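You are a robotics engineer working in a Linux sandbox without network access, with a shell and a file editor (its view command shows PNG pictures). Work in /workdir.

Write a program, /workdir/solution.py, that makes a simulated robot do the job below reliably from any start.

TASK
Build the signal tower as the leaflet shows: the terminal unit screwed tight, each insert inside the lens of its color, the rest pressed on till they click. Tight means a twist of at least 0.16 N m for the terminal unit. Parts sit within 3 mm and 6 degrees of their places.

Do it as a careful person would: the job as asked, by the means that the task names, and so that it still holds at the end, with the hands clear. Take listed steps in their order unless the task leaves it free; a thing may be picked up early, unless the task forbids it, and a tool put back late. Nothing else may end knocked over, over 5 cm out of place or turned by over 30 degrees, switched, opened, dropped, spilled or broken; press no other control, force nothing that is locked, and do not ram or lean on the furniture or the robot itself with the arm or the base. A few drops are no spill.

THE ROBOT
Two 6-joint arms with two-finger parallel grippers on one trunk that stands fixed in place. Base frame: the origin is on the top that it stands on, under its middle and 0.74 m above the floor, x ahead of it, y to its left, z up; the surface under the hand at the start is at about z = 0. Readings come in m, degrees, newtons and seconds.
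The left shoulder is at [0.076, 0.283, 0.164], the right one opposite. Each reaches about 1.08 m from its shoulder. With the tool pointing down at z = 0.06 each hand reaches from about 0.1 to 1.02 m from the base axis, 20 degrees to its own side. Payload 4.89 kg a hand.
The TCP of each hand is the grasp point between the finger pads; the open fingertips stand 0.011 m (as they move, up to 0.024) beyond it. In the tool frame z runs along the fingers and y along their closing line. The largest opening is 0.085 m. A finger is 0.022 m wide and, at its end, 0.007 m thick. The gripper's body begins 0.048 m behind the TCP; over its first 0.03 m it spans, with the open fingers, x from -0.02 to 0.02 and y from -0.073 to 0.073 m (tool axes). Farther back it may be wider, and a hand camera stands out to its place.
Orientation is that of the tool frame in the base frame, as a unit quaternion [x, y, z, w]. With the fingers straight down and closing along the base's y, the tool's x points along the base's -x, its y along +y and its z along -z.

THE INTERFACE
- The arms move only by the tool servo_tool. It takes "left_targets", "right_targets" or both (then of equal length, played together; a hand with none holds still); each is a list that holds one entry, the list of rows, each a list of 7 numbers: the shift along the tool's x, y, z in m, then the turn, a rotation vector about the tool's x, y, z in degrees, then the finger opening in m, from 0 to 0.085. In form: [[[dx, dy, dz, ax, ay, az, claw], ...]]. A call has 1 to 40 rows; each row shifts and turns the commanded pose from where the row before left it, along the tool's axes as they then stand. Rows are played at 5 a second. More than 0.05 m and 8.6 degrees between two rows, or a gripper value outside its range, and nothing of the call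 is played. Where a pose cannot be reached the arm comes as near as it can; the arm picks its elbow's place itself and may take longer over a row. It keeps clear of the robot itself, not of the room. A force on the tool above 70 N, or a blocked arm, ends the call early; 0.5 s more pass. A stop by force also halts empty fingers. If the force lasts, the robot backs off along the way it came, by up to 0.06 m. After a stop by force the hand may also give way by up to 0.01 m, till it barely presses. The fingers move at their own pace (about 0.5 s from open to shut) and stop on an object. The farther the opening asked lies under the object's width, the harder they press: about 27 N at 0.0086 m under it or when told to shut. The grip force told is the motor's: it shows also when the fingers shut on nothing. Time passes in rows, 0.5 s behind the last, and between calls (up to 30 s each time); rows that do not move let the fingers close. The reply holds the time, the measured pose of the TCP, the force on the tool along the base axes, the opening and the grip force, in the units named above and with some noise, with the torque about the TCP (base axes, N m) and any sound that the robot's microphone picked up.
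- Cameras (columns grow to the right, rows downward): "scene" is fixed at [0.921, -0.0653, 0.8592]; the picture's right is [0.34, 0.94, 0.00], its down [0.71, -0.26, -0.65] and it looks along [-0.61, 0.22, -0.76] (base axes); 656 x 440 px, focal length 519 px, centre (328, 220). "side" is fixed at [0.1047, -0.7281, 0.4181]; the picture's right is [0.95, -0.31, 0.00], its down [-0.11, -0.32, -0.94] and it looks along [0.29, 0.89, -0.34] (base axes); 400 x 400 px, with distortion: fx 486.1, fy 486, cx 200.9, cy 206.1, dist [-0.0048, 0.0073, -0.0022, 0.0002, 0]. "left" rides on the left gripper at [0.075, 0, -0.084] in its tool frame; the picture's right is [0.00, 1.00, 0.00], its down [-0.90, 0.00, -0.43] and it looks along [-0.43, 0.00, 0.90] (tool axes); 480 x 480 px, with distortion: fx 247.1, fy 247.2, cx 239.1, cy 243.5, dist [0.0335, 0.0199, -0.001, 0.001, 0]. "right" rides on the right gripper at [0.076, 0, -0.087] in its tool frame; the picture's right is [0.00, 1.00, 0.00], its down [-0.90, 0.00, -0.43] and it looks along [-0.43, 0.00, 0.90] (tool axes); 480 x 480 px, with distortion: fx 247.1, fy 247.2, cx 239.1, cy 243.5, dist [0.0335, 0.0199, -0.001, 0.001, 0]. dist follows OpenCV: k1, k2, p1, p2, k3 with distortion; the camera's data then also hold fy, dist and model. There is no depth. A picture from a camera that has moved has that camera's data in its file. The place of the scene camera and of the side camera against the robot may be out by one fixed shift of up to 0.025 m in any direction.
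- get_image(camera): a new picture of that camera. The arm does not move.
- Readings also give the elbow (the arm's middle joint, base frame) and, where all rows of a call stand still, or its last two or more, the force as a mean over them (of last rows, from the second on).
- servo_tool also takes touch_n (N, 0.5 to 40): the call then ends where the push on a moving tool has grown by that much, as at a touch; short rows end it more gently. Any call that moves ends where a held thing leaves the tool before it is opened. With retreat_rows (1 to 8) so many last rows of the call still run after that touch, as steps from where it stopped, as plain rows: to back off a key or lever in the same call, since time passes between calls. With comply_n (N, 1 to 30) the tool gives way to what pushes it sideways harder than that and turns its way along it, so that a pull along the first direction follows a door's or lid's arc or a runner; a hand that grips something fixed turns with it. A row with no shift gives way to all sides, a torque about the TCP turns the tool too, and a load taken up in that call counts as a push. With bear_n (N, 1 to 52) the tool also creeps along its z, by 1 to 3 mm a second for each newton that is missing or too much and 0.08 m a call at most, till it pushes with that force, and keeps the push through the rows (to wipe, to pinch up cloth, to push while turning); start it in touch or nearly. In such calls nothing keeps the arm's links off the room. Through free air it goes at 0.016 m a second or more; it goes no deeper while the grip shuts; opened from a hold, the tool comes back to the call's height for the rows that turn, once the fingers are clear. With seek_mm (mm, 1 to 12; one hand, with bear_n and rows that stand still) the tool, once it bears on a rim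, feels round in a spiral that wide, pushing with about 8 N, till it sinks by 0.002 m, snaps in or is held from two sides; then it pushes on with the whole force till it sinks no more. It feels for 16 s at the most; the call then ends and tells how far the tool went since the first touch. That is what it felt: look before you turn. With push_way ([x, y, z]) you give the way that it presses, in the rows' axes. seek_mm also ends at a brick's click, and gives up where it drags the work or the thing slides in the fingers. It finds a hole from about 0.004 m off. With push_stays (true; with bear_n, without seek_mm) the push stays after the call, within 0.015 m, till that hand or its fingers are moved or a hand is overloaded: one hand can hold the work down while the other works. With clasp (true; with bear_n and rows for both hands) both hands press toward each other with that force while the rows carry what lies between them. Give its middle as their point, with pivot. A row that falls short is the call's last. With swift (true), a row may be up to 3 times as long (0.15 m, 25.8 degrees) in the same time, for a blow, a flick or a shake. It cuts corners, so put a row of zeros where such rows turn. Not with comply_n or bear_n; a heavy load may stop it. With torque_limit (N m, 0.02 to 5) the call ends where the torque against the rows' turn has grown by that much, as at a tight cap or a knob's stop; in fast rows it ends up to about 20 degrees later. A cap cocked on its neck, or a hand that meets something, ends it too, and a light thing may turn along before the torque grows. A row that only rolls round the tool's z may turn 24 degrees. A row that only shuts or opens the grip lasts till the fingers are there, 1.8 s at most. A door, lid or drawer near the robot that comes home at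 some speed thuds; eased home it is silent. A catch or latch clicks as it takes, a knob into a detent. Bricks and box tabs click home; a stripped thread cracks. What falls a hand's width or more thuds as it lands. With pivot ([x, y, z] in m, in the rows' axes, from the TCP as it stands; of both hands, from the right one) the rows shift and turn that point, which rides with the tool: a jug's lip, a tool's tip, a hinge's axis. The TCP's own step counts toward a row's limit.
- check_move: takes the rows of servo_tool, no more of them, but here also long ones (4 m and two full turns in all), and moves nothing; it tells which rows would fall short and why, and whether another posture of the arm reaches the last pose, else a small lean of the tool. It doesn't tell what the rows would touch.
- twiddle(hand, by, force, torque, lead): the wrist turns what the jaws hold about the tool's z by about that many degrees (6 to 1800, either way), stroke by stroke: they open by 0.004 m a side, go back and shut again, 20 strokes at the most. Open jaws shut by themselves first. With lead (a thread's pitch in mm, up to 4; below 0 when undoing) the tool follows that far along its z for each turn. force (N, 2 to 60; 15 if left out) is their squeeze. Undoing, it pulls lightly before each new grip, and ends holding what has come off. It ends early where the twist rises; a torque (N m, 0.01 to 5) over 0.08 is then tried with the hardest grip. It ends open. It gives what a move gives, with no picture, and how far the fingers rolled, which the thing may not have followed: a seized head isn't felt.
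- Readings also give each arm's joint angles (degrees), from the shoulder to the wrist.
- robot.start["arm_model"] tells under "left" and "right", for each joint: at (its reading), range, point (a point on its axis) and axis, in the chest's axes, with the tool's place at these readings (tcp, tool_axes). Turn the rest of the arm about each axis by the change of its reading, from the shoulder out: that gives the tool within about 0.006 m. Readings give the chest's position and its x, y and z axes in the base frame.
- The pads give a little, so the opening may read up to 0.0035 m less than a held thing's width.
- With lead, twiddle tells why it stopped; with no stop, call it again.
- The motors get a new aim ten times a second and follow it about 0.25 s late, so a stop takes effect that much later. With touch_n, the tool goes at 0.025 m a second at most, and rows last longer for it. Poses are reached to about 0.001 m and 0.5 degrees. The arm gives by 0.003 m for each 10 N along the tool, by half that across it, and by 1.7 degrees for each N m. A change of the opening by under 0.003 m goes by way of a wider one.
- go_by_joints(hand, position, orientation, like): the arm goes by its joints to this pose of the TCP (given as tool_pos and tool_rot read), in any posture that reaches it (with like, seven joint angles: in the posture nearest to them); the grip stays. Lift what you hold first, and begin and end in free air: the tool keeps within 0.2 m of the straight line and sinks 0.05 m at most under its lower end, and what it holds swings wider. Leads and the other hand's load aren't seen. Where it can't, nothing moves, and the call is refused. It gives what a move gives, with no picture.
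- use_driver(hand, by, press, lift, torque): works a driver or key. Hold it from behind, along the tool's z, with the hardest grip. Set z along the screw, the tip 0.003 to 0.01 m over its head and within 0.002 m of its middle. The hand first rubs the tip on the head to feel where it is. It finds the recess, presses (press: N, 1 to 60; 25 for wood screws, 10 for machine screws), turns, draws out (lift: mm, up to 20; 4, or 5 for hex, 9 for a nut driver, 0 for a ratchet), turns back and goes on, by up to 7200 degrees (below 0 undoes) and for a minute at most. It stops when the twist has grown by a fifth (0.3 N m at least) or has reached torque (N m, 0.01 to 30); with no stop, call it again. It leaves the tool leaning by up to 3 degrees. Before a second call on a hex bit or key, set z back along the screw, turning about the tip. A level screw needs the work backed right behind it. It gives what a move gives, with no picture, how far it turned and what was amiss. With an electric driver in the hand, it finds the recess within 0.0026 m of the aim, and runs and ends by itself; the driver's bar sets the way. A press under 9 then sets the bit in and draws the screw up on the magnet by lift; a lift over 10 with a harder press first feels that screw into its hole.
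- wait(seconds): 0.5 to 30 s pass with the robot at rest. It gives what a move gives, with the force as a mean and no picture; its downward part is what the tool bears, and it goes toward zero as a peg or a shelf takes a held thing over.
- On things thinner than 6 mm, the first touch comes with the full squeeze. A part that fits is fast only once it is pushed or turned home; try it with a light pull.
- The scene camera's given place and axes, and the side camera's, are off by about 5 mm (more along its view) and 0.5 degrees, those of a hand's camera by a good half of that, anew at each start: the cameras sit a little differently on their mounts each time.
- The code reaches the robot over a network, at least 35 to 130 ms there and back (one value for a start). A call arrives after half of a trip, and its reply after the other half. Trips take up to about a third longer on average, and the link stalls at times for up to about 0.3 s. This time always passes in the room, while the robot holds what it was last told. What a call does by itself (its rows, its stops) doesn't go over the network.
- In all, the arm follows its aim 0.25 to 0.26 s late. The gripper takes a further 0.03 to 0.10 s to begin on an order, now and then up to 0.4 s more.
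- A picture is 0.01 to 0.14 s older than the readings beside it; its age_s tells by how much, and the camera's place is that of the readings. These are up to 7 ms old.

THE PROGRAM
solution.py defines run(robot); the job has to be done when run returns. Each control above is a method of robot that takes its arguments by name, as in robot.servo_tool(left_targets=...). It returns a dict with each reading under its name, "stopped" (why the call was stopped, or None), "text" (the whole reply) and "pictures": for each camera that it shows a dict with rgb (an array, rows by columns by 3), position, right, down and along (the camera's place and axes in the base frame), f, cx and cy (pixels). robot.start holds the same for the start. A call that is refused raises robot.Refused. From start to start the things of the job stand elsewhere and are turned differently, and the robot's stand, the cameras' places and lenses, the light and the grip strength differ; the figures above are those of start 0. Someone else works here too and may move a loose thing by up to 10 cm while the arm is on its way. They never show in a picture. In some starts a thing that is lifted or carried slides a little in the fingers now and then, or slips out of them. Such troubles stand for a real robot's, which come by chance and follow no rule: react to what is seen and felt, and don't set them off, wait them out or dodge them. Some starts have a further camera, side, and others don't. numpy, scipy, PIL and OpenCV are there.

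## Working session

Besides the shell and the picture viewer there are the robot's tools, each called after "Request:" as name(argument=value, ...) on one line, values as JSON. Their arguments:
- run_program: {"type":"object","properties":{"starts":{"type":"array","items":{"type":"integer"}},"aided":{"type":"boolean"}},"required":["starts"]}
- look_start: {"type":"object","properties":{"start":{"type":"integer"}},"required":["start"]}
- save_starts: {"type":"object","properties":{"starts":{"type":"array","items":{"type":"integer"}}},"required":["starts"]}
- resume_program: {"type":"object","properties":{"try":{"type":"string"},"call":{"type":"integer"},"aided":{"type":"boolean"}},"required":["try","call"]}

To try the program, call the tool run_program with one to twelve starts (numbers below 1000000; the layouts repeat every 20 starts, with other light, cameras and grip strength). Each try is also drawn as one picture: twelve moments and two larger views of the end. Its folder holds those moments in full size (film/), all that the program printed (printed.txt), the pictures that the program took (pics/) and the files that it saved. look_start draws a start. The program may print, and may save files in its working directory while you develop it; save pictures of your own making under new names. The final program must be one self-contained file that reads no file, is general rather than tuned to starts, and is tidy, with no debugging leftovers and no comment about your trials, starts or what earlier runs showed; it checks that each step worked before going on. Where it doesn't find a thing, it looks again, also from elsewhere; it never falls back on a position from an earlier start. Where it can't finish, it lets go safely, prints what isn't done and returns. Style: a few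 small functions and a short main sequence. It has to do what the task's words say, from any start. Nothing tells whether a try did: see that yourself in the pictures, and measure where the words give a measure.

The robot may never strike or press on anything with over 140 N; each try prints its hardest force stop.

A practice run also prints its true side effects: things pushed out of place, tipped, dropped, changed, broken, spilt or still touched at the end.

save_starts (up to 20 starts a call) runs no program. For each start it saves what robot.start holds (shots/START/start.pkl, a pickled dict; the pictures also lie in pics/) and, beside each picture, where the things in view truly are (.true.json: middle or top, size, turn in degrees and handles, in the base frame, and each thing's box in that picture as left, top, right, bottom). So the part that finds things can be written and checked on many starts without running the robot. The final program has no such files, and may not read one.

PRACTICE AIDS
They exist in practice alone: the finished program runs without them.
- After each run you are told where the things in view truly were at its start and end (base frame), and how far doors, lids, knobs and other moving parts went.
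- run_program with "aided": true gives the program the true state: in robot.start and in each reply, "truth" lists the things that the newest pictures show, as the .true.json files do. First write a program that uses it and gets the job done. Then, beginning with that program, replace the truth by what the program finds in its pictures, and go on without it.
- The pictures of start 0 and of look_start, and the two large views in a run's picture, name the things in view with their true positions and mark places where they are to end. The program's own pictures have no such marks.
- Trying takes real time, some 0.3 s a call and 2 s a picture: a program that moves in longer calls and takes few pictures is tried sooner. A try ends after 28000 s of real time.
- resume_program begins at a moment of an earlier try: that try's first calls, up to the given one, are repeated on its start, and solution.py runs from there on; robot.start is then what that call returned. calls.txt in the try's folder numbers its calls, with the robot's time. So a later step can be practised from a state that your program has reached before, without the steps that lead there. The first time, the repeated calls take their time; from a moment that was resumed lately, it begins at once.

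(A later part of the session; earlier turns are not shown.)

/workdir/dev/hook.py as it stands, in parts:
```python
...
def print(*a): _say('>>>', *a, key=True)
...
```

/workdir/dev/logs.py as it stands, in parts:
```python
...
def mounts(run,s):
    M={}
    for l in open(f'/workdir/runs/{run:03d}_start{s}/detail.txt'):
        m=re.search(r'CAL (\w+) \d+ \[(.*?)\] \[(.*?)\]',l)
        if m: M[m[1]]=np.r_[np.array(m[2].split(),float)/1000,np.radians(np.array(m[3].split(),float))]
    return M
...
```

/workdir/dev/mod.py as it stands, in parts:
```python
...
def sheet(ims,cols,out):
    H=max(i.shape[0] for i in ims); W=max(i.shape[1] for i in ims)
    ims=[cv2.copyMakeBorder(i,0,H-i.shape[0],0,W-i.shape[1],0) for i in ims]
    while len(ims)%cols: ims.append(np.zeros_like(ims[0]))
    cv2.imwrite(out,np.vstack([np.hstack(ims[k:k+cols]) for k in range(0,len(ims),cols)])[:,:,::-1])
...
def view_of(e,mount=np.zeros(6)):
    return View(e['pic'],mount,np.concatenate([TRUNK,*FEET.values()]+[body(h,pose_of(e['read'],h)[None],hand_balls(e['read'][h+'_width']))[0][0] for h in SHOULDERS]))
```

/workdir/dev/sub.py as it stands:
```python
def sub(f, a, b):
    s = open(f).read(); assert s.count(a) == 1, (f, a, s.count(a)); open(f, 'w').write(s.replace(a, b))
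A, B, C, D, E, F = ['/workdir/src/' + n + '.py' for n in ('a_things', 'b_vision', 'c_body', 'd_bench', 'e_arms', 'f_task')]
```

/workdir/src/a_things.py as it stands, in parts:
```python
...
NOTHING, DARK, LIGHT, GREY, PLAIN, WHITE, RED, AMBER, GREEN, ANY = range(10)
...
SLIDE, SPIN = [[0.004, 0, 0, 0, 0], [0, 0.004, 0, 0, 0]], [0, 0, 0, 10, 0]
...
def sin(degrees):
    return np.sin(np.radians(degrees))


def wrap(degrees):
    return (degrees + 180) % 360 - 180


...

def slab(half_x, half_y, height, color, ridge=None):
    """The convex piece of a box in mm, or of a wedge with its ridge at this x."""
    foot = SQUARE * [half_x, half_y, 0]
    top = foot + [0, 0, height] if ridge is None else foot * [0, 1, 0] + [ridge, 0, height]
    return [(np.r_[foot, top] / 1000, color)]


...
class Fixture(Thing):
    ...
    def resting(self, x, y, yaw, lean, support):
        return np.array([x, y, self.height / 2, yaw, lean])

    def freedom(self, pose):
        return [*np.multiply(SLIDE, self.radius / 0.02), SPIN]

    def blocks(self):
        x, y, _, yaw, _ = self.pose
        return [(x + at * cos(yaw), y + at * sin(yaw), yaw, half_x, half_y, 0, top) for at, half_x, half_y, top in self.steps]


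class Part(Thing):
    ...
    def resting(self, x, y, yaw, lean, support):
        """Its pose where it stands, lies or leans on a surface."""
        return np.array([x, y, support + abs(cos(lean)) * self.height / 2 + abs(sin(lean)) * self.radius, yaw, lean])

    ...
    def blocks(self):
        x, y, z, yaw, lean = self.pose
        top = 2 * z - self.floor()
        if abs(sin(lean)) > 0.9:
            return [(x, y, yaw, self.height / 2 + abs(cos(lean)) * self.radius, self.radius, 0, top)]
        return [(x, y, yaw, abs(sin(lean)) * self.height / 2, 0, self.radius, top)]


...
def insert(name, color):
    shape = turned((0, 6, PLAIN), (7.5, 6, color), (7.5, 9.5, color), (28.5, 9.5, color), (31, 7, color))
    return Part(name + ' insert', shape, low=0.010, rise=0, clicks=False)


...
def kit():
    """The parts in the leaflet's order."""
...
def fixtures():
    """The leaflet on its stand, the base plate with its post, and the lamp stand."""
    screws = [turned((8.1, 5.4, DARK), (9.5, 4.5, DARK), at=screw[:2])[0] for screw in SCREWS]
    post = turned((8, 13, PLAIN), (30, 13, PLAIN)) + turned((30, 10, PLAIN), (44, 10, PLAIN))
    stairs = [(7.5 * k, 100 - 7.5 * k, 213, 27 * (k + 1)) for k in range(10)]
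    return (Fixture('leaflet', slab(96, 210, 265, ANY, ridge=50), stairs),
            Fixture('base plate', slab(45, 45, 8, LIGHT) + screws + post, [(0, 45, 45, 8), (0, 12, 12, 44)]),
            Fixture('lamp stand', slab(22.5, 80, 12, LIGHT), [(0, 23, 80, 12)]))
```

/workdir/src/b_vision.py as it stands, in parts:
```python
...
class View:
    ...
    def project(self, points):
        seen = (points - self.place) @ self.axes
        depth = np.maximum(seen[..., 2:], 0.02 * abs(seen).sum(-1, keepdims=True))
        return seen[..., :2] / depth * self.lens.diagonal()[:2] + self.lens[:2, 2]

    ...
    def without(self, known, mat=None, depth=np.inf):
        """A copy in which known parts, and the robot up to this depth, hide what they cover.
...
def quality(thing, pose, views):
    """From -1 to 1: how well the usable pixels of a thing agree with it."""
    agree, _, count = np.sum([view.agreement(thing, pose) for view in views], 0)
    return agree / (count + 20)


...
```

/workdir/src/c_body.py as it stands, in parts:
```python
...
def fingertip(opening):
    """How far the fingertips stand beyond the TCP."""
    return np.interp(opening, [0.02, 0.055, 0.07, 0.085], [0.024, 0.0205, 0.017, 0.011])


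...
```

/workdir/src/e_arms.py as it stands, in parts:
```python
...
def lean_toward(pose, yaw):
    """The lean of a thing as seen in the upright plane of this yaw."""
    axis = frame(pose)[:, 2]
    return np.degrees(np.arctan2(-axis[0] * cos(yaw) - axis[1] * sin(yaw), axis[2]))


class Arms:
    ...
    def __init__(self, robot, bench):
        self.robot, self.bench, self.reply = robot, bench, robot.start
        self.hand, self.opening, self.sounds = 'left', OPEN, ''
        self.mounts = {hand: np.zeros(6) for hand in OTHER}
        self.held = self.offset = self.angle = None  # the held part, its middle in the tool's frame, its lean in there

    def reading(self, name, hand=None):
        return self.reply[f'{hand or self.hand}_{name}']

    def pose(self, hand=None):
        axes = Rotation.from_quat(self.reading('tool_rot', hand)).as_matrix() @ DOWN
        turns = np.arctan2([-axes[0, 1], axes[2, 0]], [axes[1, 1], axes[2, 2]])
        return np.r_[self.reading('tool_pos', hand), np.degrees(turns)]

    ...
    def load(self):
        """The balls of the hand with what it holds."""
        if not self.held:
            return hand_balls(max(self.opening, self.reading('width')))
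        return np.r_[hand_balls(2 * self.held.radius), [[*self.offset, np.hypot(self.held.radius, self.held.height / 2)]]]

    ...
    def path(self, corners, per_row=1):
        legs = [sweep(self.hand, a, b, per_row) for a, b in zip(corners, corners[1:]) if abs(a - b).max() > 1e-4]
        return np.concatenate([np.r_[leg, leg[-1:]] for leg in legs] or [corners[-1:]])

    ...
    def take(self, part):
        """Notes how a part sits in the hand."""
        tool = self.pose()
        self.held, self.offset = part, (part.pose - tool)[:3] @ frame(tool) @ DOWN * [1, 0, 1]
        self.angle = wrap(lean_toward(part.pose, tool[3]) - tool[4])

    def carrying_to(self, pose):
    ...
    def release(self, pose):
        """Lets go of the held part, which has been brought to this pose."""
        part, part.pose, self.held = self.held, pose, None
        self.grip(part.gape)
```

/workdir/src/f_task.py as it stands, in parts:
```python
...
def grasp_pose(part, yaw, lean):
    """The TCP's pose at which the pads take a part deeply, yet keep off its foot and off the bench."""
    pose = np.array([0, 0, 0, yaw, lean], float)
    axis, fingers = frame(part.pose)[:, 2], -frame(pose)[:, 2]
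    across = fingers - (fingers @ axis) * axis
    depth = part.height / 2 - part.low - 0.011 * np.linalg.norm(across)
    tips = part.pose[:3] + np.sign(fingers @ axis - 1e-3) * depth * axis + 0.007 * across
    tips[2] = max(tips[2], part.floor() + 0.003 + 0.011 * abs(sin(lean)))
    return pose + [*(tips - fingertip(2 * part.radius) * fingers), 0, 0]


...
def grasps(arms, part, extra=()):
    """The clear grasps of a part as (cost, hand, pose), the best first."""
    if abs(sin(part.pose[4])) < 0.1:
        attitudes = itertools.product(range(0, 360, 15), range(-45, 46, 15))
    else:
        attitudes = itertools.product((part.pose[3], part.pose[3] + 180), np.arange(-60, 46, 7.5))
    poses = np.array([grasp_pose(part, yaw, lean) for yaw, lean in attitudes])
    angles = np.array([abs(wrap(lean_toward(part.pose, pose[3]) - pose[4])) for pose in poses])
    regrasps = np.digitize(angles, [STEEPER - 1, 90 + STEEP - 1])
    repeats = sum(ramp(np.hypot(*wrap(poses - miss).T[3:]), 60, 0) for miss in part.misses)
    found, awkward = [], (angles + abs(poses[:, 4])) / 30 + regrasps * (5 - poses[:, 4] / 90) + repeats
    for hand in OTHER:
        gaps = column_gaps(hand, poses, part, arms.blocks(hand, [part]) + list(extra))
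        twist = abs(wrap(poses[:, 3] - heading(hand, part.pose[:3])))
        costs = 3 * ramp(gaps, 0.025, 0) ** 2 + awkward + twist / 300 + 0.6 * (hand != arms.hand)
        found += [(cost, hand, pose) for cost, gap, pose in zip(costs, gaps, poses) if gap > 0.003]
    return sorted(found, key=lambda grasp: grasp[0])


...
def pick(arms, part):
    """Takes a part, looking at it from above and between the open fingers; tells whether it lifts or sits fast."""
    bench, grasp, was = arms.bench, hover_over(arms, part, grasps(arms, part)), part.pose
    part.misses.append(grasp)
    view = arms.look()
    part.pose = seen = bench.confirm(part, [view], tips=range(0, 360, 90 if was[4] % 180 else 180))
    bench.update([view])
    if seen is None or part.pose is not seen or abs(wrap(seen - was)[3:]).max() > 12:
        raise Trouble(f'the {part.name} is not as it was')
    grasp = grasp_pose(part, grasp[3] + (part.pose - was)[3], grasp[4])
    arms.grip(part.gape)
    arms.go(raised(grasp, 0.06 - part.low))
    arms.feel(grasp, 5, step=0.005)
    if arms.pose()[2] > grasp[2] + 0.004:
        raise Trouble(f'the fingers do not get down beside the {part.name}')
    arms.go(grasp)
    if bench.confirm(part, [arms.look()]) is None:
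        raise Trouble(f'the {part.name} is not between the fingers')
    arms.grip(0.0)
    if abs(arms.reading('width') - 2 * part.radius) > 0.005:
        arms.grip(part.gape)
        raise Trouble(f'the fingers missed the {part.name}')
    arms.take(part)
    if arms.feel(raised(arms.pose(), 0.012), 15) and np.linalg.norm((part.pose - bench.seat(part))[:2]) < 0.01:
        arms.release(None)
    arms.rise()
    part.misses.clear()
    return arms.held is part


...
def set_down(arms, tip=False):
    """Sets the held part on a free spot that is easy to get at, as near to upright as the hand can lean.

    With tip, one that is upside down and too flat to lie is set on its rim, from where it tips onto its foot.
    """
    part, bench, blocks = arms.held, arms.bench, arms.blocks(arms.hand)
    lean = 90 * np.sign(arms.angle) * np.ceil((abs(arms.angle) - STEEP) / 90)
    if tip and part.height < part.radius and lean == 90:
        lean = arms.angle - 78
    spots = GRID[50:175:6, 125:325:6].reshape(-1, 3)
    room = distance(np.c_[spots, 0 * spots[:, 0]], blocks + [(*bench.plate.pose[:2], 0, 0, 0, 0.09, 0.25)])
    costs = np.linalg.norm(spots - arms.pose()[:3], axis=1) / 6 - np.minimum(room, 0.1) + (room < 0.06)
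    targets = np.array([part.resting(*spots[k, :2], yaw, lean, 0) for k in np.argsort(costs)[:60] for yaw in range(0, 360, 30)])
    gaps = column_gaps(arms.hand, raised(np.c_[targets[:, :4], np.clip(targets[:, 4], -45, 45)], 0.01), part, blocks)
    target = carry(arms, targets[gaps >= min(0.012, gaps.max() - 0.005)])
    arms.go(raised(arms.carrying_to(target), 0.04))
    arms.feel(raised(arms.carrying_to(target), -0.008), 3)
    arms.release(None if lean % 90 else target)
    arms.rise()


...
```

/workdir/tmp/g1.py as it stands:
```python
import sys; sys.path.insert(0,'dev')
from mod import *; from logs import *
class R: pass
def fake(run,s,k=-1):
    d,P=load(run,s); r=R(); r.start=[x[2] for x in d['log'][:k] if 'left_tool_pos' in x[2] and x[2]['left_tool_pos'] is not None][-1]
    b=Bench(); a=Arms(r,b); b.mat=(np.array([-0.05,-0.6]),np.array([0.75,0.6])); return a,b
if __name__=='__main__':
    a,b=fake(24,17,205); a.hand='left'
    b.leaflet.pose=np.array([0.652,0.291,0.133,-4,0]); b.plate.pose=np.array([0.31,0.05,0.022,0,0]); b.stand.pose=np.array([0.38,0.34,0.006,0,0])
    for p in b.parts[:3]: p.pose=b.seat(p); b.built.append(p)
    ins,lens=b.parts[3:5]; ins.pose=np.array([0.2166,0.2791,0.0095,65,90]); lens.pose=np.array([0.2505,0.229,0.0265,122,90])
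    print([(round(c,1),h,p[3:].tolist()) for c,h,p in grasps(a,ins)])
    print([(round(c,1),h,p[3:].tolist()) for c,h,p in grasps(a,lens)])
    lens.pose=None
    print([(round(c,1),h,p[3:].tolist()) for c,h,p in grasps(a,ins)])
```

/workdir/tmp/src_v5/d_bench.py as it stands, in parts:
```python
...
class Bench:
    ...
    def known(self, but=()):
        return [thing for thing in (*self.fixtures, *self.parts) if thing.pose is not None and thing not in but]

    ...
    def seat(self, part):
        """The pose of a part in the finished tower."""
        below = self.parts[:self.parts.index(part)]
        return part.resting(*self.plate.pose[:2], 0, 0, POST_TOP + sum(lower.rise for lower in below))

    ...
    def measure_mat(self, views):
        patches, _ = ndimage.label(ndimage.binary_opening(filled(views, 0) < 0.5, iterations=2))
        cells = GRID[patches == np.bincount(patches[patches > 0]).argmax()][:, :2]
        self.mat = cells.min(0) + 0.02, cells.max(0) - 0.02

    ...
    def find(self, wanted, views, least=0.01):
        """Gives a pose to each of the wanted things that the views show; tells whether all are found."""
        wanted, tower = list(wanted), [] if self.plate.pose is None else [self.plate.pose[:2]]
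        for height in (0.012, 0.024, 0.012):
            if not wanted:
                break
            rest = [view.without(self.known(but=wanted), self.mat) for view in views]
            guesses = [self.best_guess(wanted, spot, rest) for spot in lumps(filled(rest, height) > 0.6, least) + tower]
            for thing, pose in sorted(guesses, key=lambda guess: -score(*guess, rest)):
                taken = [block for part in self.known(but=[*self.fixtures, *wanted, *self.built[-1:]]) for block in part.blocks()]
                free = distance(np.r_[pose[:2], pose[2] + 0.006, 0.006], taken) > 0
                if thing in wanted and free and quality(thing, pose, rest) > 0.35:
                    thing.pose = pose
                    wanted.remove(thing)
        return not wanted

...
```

Request:
run_program(starts=[105,116,117,119,127,131], aided=true)

```text
start 105: the program ran to its end; ended at 1074 s after 585 calls; force stops 0; side effects: st lens red is still touched; picture: runs/032_start105/film.png
truly, at the start (base frame, m): led insert middle [0.229, 0.103, 0.016], turned 45.0 degrees; led insert middle [0.191, 0.339, 0.016], turned -136.0 degrees; led insert middle [0.224, 0.419, 0.016], turned 34.0 degrees; terminal unit middle [0.154, 0.215, 0.022], turned -113.0 degrees; lens module middle [0.356, -0.31, 0.026], turned -148.0 degrees; lens module middle [0.057, -0.097, 0.026], turned 153.0 degrees; lens module middle [0.284, -0.146, 0.026], turned -70.0 degrees; buzzer middle [0.111, 0.032, 0.019], turned 76.0 degrees; top cap middle [0.136, -0.31, 0.01], turned -107.0 degrees; leaflet middle [0.539, 0.169, 0.133], turned -81.0 degrees; lamp stand middle [0.28, 0.29, 0.006], turned -90.0 degrees
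truly, at the end (base frame, m): led insert middle [0.21, 0.0, 0.082], turned 45.0 degrees; led insert middle [0.21, 0.001, 0.126], turned -149.0 degrees; led insert middle [0.209, 0.001, 0.17], turned -43.0 degrees; terminal unit middle [0.21, 0.0, 0.052], turned -97.0 degrees; lens module middle [0.21, 0.0, 0.092], turned -87.0 degrees; lens module middle [0.21, 0.001, 0.136], turned 138.0 degrees; lens module middle [0.21, 0.0, 0.202], turned -71.0 degrees; buzzer middle [0.111, 0.032, 0.019], turned 76.0 degrees; top cap middle [0.136, -0.31, 0.01], turned -107.0 degrees; lamp stand middle [0.28, 0.29, 0.006], turned -90.0 degrees; leaflet middle [0.539, 0.169, 0.133], turned -81.0 degrees
[249 t=511] heard pop
[263 t=534] heard pop
[277 t=558] heard pop
[291 t=581] heard pop
[305 t=605] heard pop
[319 t=629] heard pop
[333 t=652] heard pop
[347 t=675] heard pop
[361 t=699] heard pop
[375 t=722] heard pop
[389 t=745] heard pop
[403 t=769] heard pop
[417 t=792] heard pop
[431 t=816] heard pop
[445 t=839] heard pop
[459 t=863] heard pop
[473 t=886] heard pop
[487 t=910] heard pop
[501 t=933] heard pop
[515 t=956] heard pop
[529 t=980] heard pop
[543 t=1004] heard pop
[557 t=1027] heard pop
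[571 t=1050] heard pop
[585 t=1074] heard pop
[585 t=1074] 25
[585 t=1074] cpu 80.1

start 116: the program ran to its end; ended at 1077 s after 588 calls; force stops 0; side effects: st lens red is still touched; picture: runs/032_start116/film.png
truly, at the start (base frame, m): led insert middle [0.35, -0.153, 0.016], turned -143.0 degrees; led insert middle [0.277, 0.017, 0.016], turned 143.0 degrees; led insert middle [0.34, 0.323, 0.016], turned -60.0 degrees; terminal unit middle [0.264, 0.327, 0.022], turned 39.0 degrees; lens module middle [0.269, -0.532, 0.026], turned 134.0 degrees; lens module middle [0.209, -0.257, 0.026], turned -176.0 degrees; lens module middle [0.4, -0.269, 0.026], turned 168.0 degrees; buzzer middle [0.212, 0.195, 0.019], turned 69.0 degrees; top cap middle [0.224, -0.371, 0.01], turned -176.0 degrees; leaflet middle [0.516, 0.162, 0.133], turned -89.0 degrees; lamp stand middle [0.33, 0.19, 0.006], turned -90.0 degrees
truly, at the end (base frame, m): led insert middle [0.26, -0.1, 0.082], turned -128.0 degrees; led insert middle [0.259, -0.1, 0.126], turned 129.0 degrees; led insert middle [0.259, -0.099, 0.17], turned -117.0 degrees; terminal unit middle [0.26, -0.1, 0.052], turned 12.0 degrees; lens module middle [0.26, -0.1, 0.092], turned -121.0 degrees; lens module middle [0.26, -0.1, 0.136], turned -162.0 degrees; lens module middle [0.26, -0.1, 0.202], turned 175.0 degrees; buzzer middle [0.212, 0.195, 0.019], turned 69.0 degrees; top cap middle [0.224, -0.371, 0.01], turned -176.0 degrees; lamp stand middle [0.33, 0.19, 0.006], turned -90.0 degrees; leaflet middle [0.516, 0.162, 0.133], turned -89.0 degrees
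[252 t=522] heard pop
[266 t=546] heard pop
[280 t=569] heard pop
[294 t=592] heard pop
[308 t=616] heard pop
[322 t=638] heard pop
[336 t=661] heard pop
[350 t=685] heard pop
[364 t=708] heard pop
[378 t=730] heard pop
[392 t=754] heard pop
[406 t=777] heard pop
[420 t=800] heard pop
[434 t=823] heard pop
[448 t=846] heard pop
[462 t=869] heard pop
[476 t=892] heard pop
[490 t=916] heard pop
[504 t=939] heard pop
[518 t=962] heard pop
[532 t=985] heard pop
[546 t=1008] heard pop
[560 t=1031] heard pop
[574 t=1054] heard pop
[588 t=1077] heard pop
[588 t=1077] 25
[588 t=1077] cpu 88.2

start 117: the program ran to its end; ended at 747 s after 406 calls; force stops 0; side effects: st lens red is still touched; picture: runs/032_start117/film.png
truly, at the start (base frame, m): led insert middle [0.317, 0.262, 0.016], turned 77.0 degrees; led insert middle [0.228, 0.255, 0.016], turned -42.0 degrees; led insert middle [0.476, 0.147, 0.016], turned -68.0 degrees; terminal unit middle [0.473, 0.293, 0.022], turned -175.0 degrees; lens module middle [0.267, -0.165, 0.026], turned -28.0 degrees; lens module middle [0.441, -0.08, 0.026], turned 68.0 degrees; lens module middle [0.156, -0.008, 0.026], turned -93.0 degrees; buzzer middle [0.408, 0.041, 0.019], turned 58.0 degrees; top cap middle [0.509, -0.213, 0.01], turned -81.0 degrees; leaflet middle [0.652, 0.291, 0.133], turned -94.0 degrees; lamp stand middle [0.38, 0.34, 0.006], turned -90.0 degrees
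truly, at the end (base frame, m): led insert middle [0.309, 0.05, 0.082], turned 62.0 degrees; led insert middle [0.31, 0.05, 0.126], turned -56.0 degrees; led insert middle [0.31, 0.05, 0.17], turned -68.0 degrees; terminal unit middle [0.31, 0.05, 0.052], turned -170.0 degrees; lens module middle [0.31, 0.05, 0.092], turned -12.0 degrees; lens module middle [0.31, 0.05, 0.136], turned 82.0 degrees; lens module middle [0.31, 0.05, 0.187], turned -101.0 degrees; buzzer middle [0.408, 0.041, 0.019], turned 58.0 degrees; top cap middle [0.509, -0.213, 0.01], turned -81.0 degrees; lamp stand middle [0.38, 0.34, 0.006], turned -90.0 degrees; leaflet middle [0.652, 0.291, 0.133], turned -94.0 degrees
[252 t=494] heard pop
[266 t=517] heard pop
[280 t=541] heard pop
[294 t=564] heard pop
[308 t=586] heard pop
[322 t=609] heard pop
[336 t=632] heard pop
[350 t=656] heard pop
[364 t=679] heard pop
[378 t=701] heard pop
[392 t=724] heard pop
[406 t=747] heard pop
[406 t=747] pull failed
[406 t=747] 12
[406 t=747] cpu 86.6

start 119: the program crashed; ended at 606 s after 276 calls; force stops 0; side effects: none; picture: runs/032_start119/film.png
truly, at the start (base frame, m): led insert middle [0.409, 0.064, 0.016], turned 73.0 degrees; led insert middle [0.256, 0.302, 0.016], turned 131.0 degrees; led insert middle [0.467, 0.252, 0.016], turned 23.0 degrees; terminal unit middle [0.385, -0.055, 0.022], turned 161.0 degrees; lens module middle [0.294, -0.091, 0.026], turned -40.0 degrees; lens module middle [0.332, 0.169, 0.026], turned 156.0 degrees; lens module middle [0.15, -0.31, 0.026], turned 119.0 degrees; buzzer middle [0.174, 0.219, 0.019], turned 20.0 degrees; top cap middle [0.37, -0.223, 0.01], turned 87.0 degrees; leaflet middle [0.67, 0.189, 0.133],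 turned -94.0 degrees; lamp stand middle [0.38, 0.34, 0.006], turned -90.0 degrees
truly, at the end (base frame, m): led insert middle [0.31, 0.05, 0.082], turned 90.0 degrees; led insert middle [0.31, 0.05, 0.126], turned 117.0 degrees; led insert middle [0.467, 0.252, 0.016], turned 23.0 degrees; terminal unit middle [0.31, 0.05, 0.052], turned -153.0 degrees; lens module middle [0.31, 0.05, 0.092], turned -25.0 degrees; lens module middle [0.546, 0.106, 0.027], turned 171.0 degrees; lens module middle [0.15, -0.31, 0.026], turned 119.0 degrees; buzzer middle [0.174, 0.219, 0.019], turned 20.0 degrees; top cap middle [0.37, -0.223, 0.01], turned 87.0 degrees
Traceback (most recent call last):
  File "solution.py", line 1209, in run
    try: (globals().get('_experiment') or _run)(_Spy(robot))
         ~~~~~~~~~~~~~~~~~~~~~~~~~~~~~~~~~~~~~~^^^^^^^^^^^^^
  File "solution.py", line 1228, in _experiment
    seat = bench.seat(part)
                      ^^^^
UnboundLocalError: cannot access local variable 'part' where it is not associated with a value

[200 t=416] SEARCH  right
[245 t=526] SEARCH  left
[276 t=606] cpu 183.6
Traceback (most recent call last):
  File "solution.py", line 1209, in run
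    try: (globals().get('_experiment') or _run)(_Spy(robot))
         ~~~~~~~~~~~~~~~~~~~~~~~~~~~~~~~~~~~~~~^^^^^^^^^^^^^
  File "solution.py", line 1228, in _experiment
    seat = bench.seat(part)
                      ^^^^
UnboundLocalError: cannot access local variable 'part' where it is not associated with a value

start 127: the program ran to its end; ended at 1154 s after 603 calls; force stops 0; side effects: st lens red is still touched; picture: runs/032_start127/film.png
truly, at the start (base frame, m): led insert middle [0.264, 0.149, 0.016], turned 69.0 degrees; led insert middle [0.179, 0.335, 0.016], turned 35.0 degrees; led insert middle [0.31, 0.181, 0.016], turned 137.0 degrees; terminal unit middle [0.437, 0.007, 0.022], turned 88.0 degrees; lens module middle [0.358, -0.147, 0.026], turned -42.0 degrees; lens module middle [0.164, -0.026, 0.026], turned 62.0 degrees; lens module middle [0.277, -0.311, 0.026], turned 37.0 degrees; buzzer middle [0.466, 0.133, 0.019], turned -106.0 degrees; top cap middle [0.461, -0.073, 0.01], turned -114.0 degrees; leaflet middle [0.66, 0.309, 0.133], turned -93.0 degrees; lamp stand middle [0.38, 0.34, 0.006], turned -90.0 degrees
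truly, at the end (base frame, m): led insert middle [0.31, 0.05, 0.082], turned 55.0 degrees; led insert middle [0.31, 0.05, 0.126], turned -23.0 degrees; led insert middle [0.31, 0.051, 0.17], turned 116.0 degrees; terminal unit middle [0.31, 0.05, 0.052], turned 121.0 degrees; lens module middle [0.31, 0.05, 0.092], turned -13.0 degrees; lens module middle [0.31, 0.05, 0.136], turned 51.0 degrees; lens module middle [0.31, 0.05, 0.203], turned 71.0 degrees; buzzer middle [0.466, 0.133, 0.019], turned -106.0 degrees; top cap middle [0.461, -0.073, 0.01], turned -114.0 degrees; lamp stand middle [0.38, 0.34, 0.006], turned -90.0 degrees; leaflet middle [0.66, 0.309, 0.133], turned -93.0 degrees
[267 t=576] heard pop
[281 t=600] heard pop
[295 t=624] heard pop
[309 t=649] heard pop
[323 t=673] heard pop
[337 t=697] heard pop
[351 t=721] heard pop
[365 t=744] heard pop
[379 t=769] heard pop
[393 t=793] heard pop
[407 t=818] heard pop
[421 t=842] heard pop
[435 t=867] heard pop
[449 t=890] heard pop
[463 t=914] heard pop
[477 t=938] heard pop
[491 t=962] heard pop
[505 t=987] heard pop
[519 t=1010] heard pop
[533 t=1034] heard pop
[547 t=1058] heard pop
[561 t=1082] heard pop
[575 t=1106] heard pop
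[589 t=1130] heard pop
[603 t=1154] heard pop
[603 t=1154] 25
[603 t=1154] cpu 89.1

start 131: the program ran to its end; ended at 1078 s after 592 calls; force stops 0; side effects: st lens red is still touched; picture: runs/032_start131/film.png
truly, at the start (base frame, m): led insert middle [0.382, -0.04, 0.016], turned -87.0 degrees; led insert middle [0.403, 0.213, 0.016], turned -25.0 degrees; led insert middle [0.366, 0.045, 0.016], turned -165.0 degrees; terminal unit middle [0.307, 0.112, 0.022], turned 178.0 degrees; lens module middle [0.334, -0.11, 0.026], turned -150.0 degrees; lens module middle [0.264, -0.436, 0.026], turned 179.0 degrees; lens module middle [0.262, -0.304, 0.026], turned -73.0 degrees; buzzer middle [0.235, 0.317, 0.019], turned -145.0 degrees; top cap middle [0.531, -0.199, 0.01], turned 114.0 degrees; leaflet middle [0.595, 0.191, 0.133], turned -92.0 degrees; lamp stand middle [0.33, 0.29, 0.006], turned -90.0 degrees
truly, at the end (base frame, m): led insert middle [0.259, 0.0, 0.082], turned -72.0 degrees; led insert middle [0.259, 0.0, 0.126], turned -23.0 degrees; led insert middle [0.258, 0.0, 0.17], turned -169.0 degrees; terminal unit middle [0.26, 0.0, 0.052], turned -178.0 degrees; lens module middle [0.26, 0.0, 0.092], turned -136.0 degrees; lens module middle [0.259, 0.0, 0.136], turned -91.0 degrees; lens module middle [0.259, 0.0, 0.203], turned -56.0 degrees; buzzer middle [0.235, 0.317, 0.019], turned -145.0 degrees; top cap middle [0.531, -0.199, 0.01], turned 114.0 degrees; lamp stand middle [0.33, 0.29, 0.006], turned -90.0 degrees; leaflet middle [0.595, 0.191, 0.133], turned -92.0 degrees
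[256 t=522] heard pop
[270 t=545] heard pop
[284 t=568] heard pop
[298 t=592] heard pop
[312 t=615] heard pop
[326 t=637] heard pop
[340 t=661] heard pop
[354 t=684] heard pop
[368 t=708] heard pop
[382 t=731] heard pop
[396 t=755] heard pop
[410 t=778] heard pop
[424 t=801] heard pop
[438 t=823] heard pop
[452 t=847] heard pop
[466 t=870] heard pop
[480 t=892] heard pop
[494 t=915] heard pop
[508 t=938] heard pop
[522 t=961] heard pop
[536 t=985] heard pop
[550 t=1008] heard pop
[564 t=1031] heard pop
[578 t=1054] heard pop
[592 t=1078] heard pop
[592 t=1078] 25
[592 t=1078] cpu 85.6
```

```bash
cd /workdir && python3 - <<'E'
import pickle,glob,numpy as np,collections
X=[]
for f in sorted(glob.glob('runs/032_*/exp.pkl')):
    for *s,over,snd in pickle.load(open(f,'rb')):
        dy=[abs((b[0]-a[0]+180)%360-180) for a,b in zip(s,s[1:])]
        X.append(dy+[np.hypot(*s[1][2][:2]),s[2][2][2],s[2][3],s[3][2][2],s[3][3],np.hypot(*s[3][2][:2]),over*1000,snd=='snap',max(x[1] for x in s)])
        if X[-1][6]>1 or X[-1][7]>1 or not X[-1][10] or max(dy)>=2: print(f[5:17],np.round(X[-1],1),snd)
x=np.array(X); print(len(x),'hops',(x[:,:3]>=2).sum(0),'off',np.percentile(x[:,3],[50,90,100]),collections.Counter(x[:,4].round().tolist()),'tilt',x[:,5].max(),'final',x[:,6].max(),x[:,7].max(),x[:,8].max(),'snap',x[:,10].sum(),'ins',x[:,11].max())
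E
awk -F'[][ ]+' '$2>=185' runs/032_start119/detail.txt | cut -c1-200 | awk '!s[substr($0,12)]++' | head -60
```

```text
112 hops [0 0 0] off [1.37978798 2.32421453 3.60555128] Counter({8.0: 56, 4.0: 40, 6.0: 16}) tilt 6.0 final 0.5 1.0 2.2825424421026654 snap 112.0 ins 2.0
[185 t=395] servo_tool {'touch_n': 7} [310.8, 50.3, 165.0] F [0.1, 0.7, 0.2] w 0.0 ['stopped in row 12 (right hand): TOUCH']
[187 t=398] === PUT ON amber lens  right
[187 t=398] hover amber lens  right
[189 t=402]   hover -> right [ 0.3323  0.1688  0.0357 30.      0.    ]
[190 t=402]   fine g amber lens [328.7, 167.3, 25.5] yaw 0 lean -180.0 err [-3.3, -1.7, -0.5] moved [-3.6, -1.5, 0.0, 0.0, 0.0] q -0.76
[193 t=407] servo_tool {'touch_n': 5} [333.2, 168.2, 36.2] F [-0.4, -1.0, 0.3] w 0.0772 []
[197 t=412] servo_tool {'touch_n': 15} [332.1, 169.0, 47.9] F [0.1, -0.3, -0.3] w 0.0529 []
[198 t=414] servo_tool {} [331.5, 167.5, 121.8] F [0.8, 0.4, -0.4] w 0.0002 ['stopped in row 3 (right hand): the held thing left the tool']
[198 t=414]     TRACK slide amber lens [ 0.   0.1 10.9 -0.3] -> [ 78.  -90.5  29.5  -0.2] tcp [332. 168. 122.] 
[199 t=415] the amber lens slipped out of the fingers
[200 t=416] SEARCH  right
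[209 t=427]   find amber lens None
[244 t=510] not found: amber lens
[245 t=526] SEARCH  left
[254 t=540]   find amber lens [546.2, 103.0, 26.5] yaw 81 lean 90.0 err [0.2, -3.0, -0.5] true tilt 90
[254 t=540] === PUT ON amber lens  left
[254 t=540] hover amber lens  left
[254 t=540] no hand gets at the amber lens
[276 t=606] cpu 183.6
```

```bash
cd /workdir && python3 - <<'E'
import sys; sys.path.insert(0,'dev')
from mod import *; from logs import *
d,P=load(32,119); M=mounts(32,119); ims=[]
for e in P:
    if e['k']>199:
        t=[(t['centre'],t['yaw']) for t in e['truth'] if t['name']=='lens module' and t['tilt']>45]
        v=view_of(e,M[e['hand']]); print(e['k'],e['hand'],e['read']['t'],t,v.project(np.array([0.546,0.106,0.027])).round())
        if e['k']<256: ims.append(cv2.resize(v.rgb,(300,300)))
sheet(ims,5,'tmp/a.png')
E
grep -n "find\b" runs/032_start119/detail.txt | tail -22 | cut -c1-150
```

```text
203 right 419.0 [([0.546, 0.106, 0.027], 171.0)] [298. 337.]
206 right 422.9 [([0.546, 0.106, 0.027], 171.0)] [120. 287.]
209 right 427.0 [([0.546, 0.106, 0.027], 171.0)] [205.  90.]
212 right 437.4 [([0.546, 0.106, 0.027], 171.0)] [427. 213.]
215 right 440.9 [([0.546, 0.106, 0.027], 171.0)] [280. 223.]
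218 right 444.5 [([0.546, 0.106, 0.027], 171.0)] [49. 97.]
221 right 447.2 [([0.546, 0.106, 0.027], 171.0)] [ 92. 253.]
226 left 474.4 [([0.546, 0.106, 0.027], 171.0)] [149. 214.]
229 left 477.7 [([0.546, 0.106, 0.027], 171.0)] [296. 221.]
232 left 481.4 [([0.546, 0.106, 0.027], 171.0)] [ 489. -116.]
235 left 484.3 [([0.546, 0.106, 0.027], 171.0)] [422. 135.]
238 left 502.1 [([0.546, 0.106, 0.027], 171.0)] [383. 216.]
241 left 506.2 [([0.546, 0.106, 0.027], 171.0)] [249. 347.]
244 left 510.1 [([0.546, 0.106, 0.027], 171.0)] [ 96. 240.]
248 left 532.4 [([0.546, 0.106, 0.027], 171.0)] [343. 106.]
251 left 536.4 [([0.546, 0.106, 0.027], 171.0)] [330. 325.]
254 left 540.4 [([0.546, 0.106, 0.027], 171.0)] [136. 318.]
1:[ 20 t=26]   find leaflet [666.6, 185.2, 132.5]
2:[ 20 t=26]   find base plate [304.6, 47.8, 22.0]
5:[ 71 t=101]   find lamp stand [380.8, 339.9, 6.0] err [0.8, -0.1, 0.0]
6:[ 71 t=101]   find terminal unit [385.5, -55.2, 21.5] err [0.5, -0.2, -0.5]
7:[ 71 t=101]   find green insert [409.8, 63.5, 15.5] err [0.8, -0.5, -0.5]
8:[ 71 t=101]   find green lens [294.2, -91.3, 25.5] err [0.2, -0.3, -0.5]
9:[ 71 t=101]   find amber insert [255.7, 303.1, 15.5] err [-0.3, 1.1, -0.5]
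10:[ 71 t=101]   find amber lens [332.3, 168.8, 25.5] err [0.3, -0.2, -0.5]
11:[ 71 t=101]   find red insert [467.8, 252.7, 15.5] err [0.8, 0.7, -0.5]
12:[ 71 t=101]   find red lens [149.1, -312.6, 25.5] err [-0.9, -2.6, -0.5]
13:[ 71 t=101]   find buzzer [174.2, 219.0, 18.5] err [0.2, -0.0, -0.5]
14:[ 71 t=101]   find top cap [370.7, -223.4, 10.0] err [0.7, -0.4, 0.0]
38:[112 t=271]   find green insert [394.7, -5.3, 15.5] err [-0.3, -0.3, -0.5]
82:[209 t=427]   find amber lens None
83:[221 t=447]   find amber lens None
84:[235 t=484]   find amber lens None
85:[244 t=510]   find amber lens None
88:[254 t=540]   find amber lens [546.2, 103.0, 26.5] yaw 81 lean 90.0 err [0.2, -3.0, -0.5] true tilt 90
```

View /workdir/tmp/a.png

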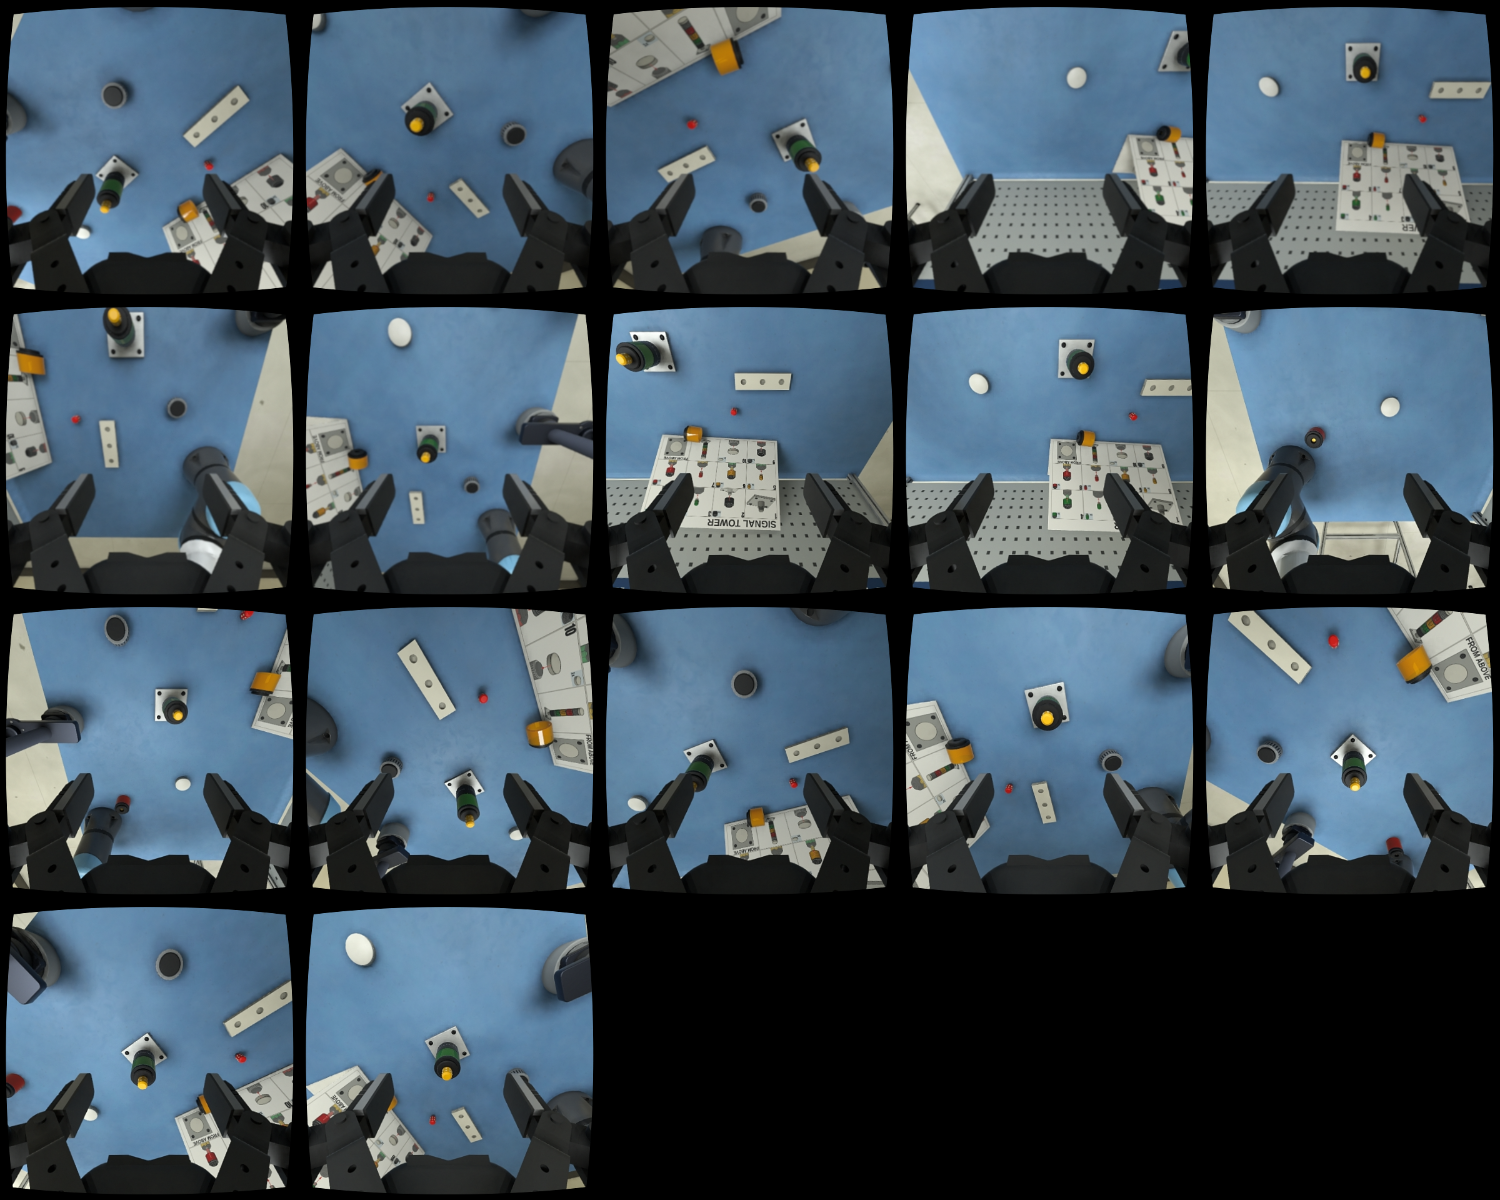

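```bash
cd /workdir && python3 - <<'E'
import sys; sys.path.insert(0,'dev')
from sub import *
sub(A,'''def slab(half_x, half_y, height, color, ridge=None):
    """The convex piece of a box in mm, or of a wedge with its ridge at this x."""
''','''def slab(half_x, half_y, height, *colors, ridge=None):
    """Convex pieces of a box in mm, or of a wedge with its ridge at this x, in layers of these colors."""
''')
sub(A,'''    return [(np.r_[foot, top] / 1000, color)]
''','''    rings = np.linspace(foot, top, len(colors) + 1) / 1000
    return [(np.r_[low, high], color) for low, high, color in zip(rings, rings[1:], colors)]
''')
sub(A,"slab(96, 210, 265, ANY, ridge=50)","slab(96, 210, 265, LIGHT, ANY, ANY, ANY, ANY, ridge=50)")
sub(D,"self.known(but=[*self.fixtures, *wanted, *self.built[-1:]]) for block in part.blocks()]","self.known(but=[self.plate, self.stand, *wanted, *self.built[-1:]]) for block in part.blocks()]")
sub(D,"for part in self.known(but=[self.plate, self.stand, *wanted, *self.built[-1:]]) for block in part.blocks()]","for other in self.known(but=[self.plate, self.stand, *wanted, *self.built[-1:]]) for block in other.blocks()]")
# end grasps
sub(A,'''    def freedom(self, pose):
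        return [*SLIDE, SPIN] if pose[4] % 180 else SLIDE
''','''    def endwise(self, yaw):
        """Whether fingers that come at this yaw take it by its ends."""
        return abs(sin(self.pose[4]) * sin(yaw - self.pose[3])) > 0.7

    def width(self, yaw):
        return self.height if self.endwise(yaw) else 2 * self.radius

    def freedom(self, pose):
        return [*SLIDE, SPIN] if pose[4] % 180 else SLIDE
''')
sub(F,'''    depth = part.height / 2 - part.low - 0.011 * np.linalg.norm(across)
''','''    depth = 0 if part.endwise(yaw) else part.height / 2 - part.low - 0.011 * np.linalg.norm(across)
''')
sub(F,"fingertip(2 * part.radius) * fingers","fingertip(part.width(yaw)) * fingers")
sub(F,'''        attitudes = itertools.product((part.pose[3], part.pose[3] + 180), np.arange(-60, 46, 7.5))
''','''        attitudes = [*itertools.product(part.pose[3] + [0, 180], np.arange(-60, 46, 7.5)),
                     *itertools.product(part.pose[3] + [90, 270], (-15, 0, 15))]
''')
sub(F,'''    found, awkward = [], (angles + abs(poses[:, 4])) / 30 + regrasps * (5 - poses[:, 4] / 90) + repeats
''','''    awkward = np.where(part.endwise(poses[:, 3]), 16, angles / 30 + regrasps * (5 - poses[:, 4] / 90)) + abs(poses[:, 4]) / 30
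    found = []
''')
sub(F,"+ awkward + twist / 300","+ awkward + repeats + twist / 300")
sub(F,"abs(arms.reading('width') - 2 * part.radius) > 0.005","abs(arms.reading('width') - part.width(grasp[3])) > 0.005")
sub(F,"arms.release(None if lean % 90 else target)","arms.release(None if lean % 90 or arms.endwise else target)")
sub(E,'''        self.held = self.offset = self.angle = None  # the held part, its middle in the tool's frame, its lean in there
''','''        self.held = self.offset = self.angle = None  # the held part, its middle in the tool's frame, its lean in there
        self.endwise = False
''')
sub(E,'''        self.angle = wrap(lean_toward(part.pose, tool[3]) - tool[4])
''','''        self.endwise = part.endwise(tool[3])
        self.angle = wrap((90 if self.endwise else lean_toward(part.pose, tool[3])) - tool[4])
''')
E
cat > tmp/k10.py <<'E'
import sys; sys.path.insert(0,'dev'); sys.path.insert(0,'tmp')
from g1 import *
a,b=fake(32,119,246); a.hand='left'
d,P=load(32,119); M=mounts(32,119)
v0=[view_of(e) for e in P[:4]]; b.measure_mat(v0); print(b.find([b.leaflet],v0,0.14),b.leaflet.pose,b.mat)
b.plate.pose=np.array([0.31,0.05,0.022,0,0]); b.stand.pose=np.array([0.38,0.34,0.006,0,0])
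for p in b.parts[:4]: p.pose=b.seat(p); b.built.append(p)
for p,xy in zip(b.parts[5:],((0.467,0.252),(0.15,-0.31),(0.174,0.219),(0.37,-0.223))): p.pose=p.resting(*xy,0,0,0)
L=b.parts[4]
for ks in ((203,206,209),(212,215,218,221),(226,229,232,235),(238,241,244),(248,251,254)):
    L.pose=None; vs=[view_of(e,M[e['hand']]) for e in P if e['k'] in ks]
    print(ks,b.find([L],vs),L.pose, L.pose is not None and quality(L,L.pose,[v.without(b.known(but=[L])) for v in vs]))
print([(round(c,1),h,p[3:].round().tolist()) for c,h,p in grasps(a,L)])
# false positives: pretend each part is missing while its real place is hidden as another part
for p in b.parts[1:4]+b.parts[5:]:
    q=kit()[b.parts.index(p)]
    for ks in ((203,206,209),(212,215,218,221),(226,),(229,),(215,),(209,),(238,),(241,)):
        q.pose=None; vs=[view_of(e,M[e['hand']]) for e in P if e['k'] in ks]
        if b.find([q],vs): print('FALSE',q.name,ks,q.pose.round(3))
E
python3 tmp/k10.py
```

```text
True [ 0.66699992  0.18528149  0.1325     -3.53286207  0.        ] (array([-0.028, -0.672]), array([0.772, 0.768]))
(203, 206, 209) True [5.46446403e-01 1.04528397e-01 2.65000000e-02 8.42355884e+01
 9.00000000e+01] 0.6190989702517162
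(212, 215, 218, 221) True [5.46474301e-01 1.05610514e-01 2.65000000e-02 8.51165364e+01
 9.00000000e+01] 0.6318024691358025
(226, 229, 232, 235) True [5.47668767e-01 1.04117251e-01 2.65000000e-02 8.62645724e+01
 9.00000000e+01] 0.6917282608695653
(238, 241, 244) True [5.47318421e-01 1.03785761e-01 2.65000000e-02 8.62807019e+01
 9.00000000e+01] 0.670030549898167
(248, 251, 254) True [5.46375055e-01 1.03107705e-01 2.65000000e-02 8.17857543e+01
 9.00000000e+01] 0.7388266557645136
[(np.float64(18.7), 'left', [352.0, 15.0]), (np.float64(19.4), 'right', [352.0, 15.0]), (np.float64(19.7), 'right', [172.0, -15.0])]
```

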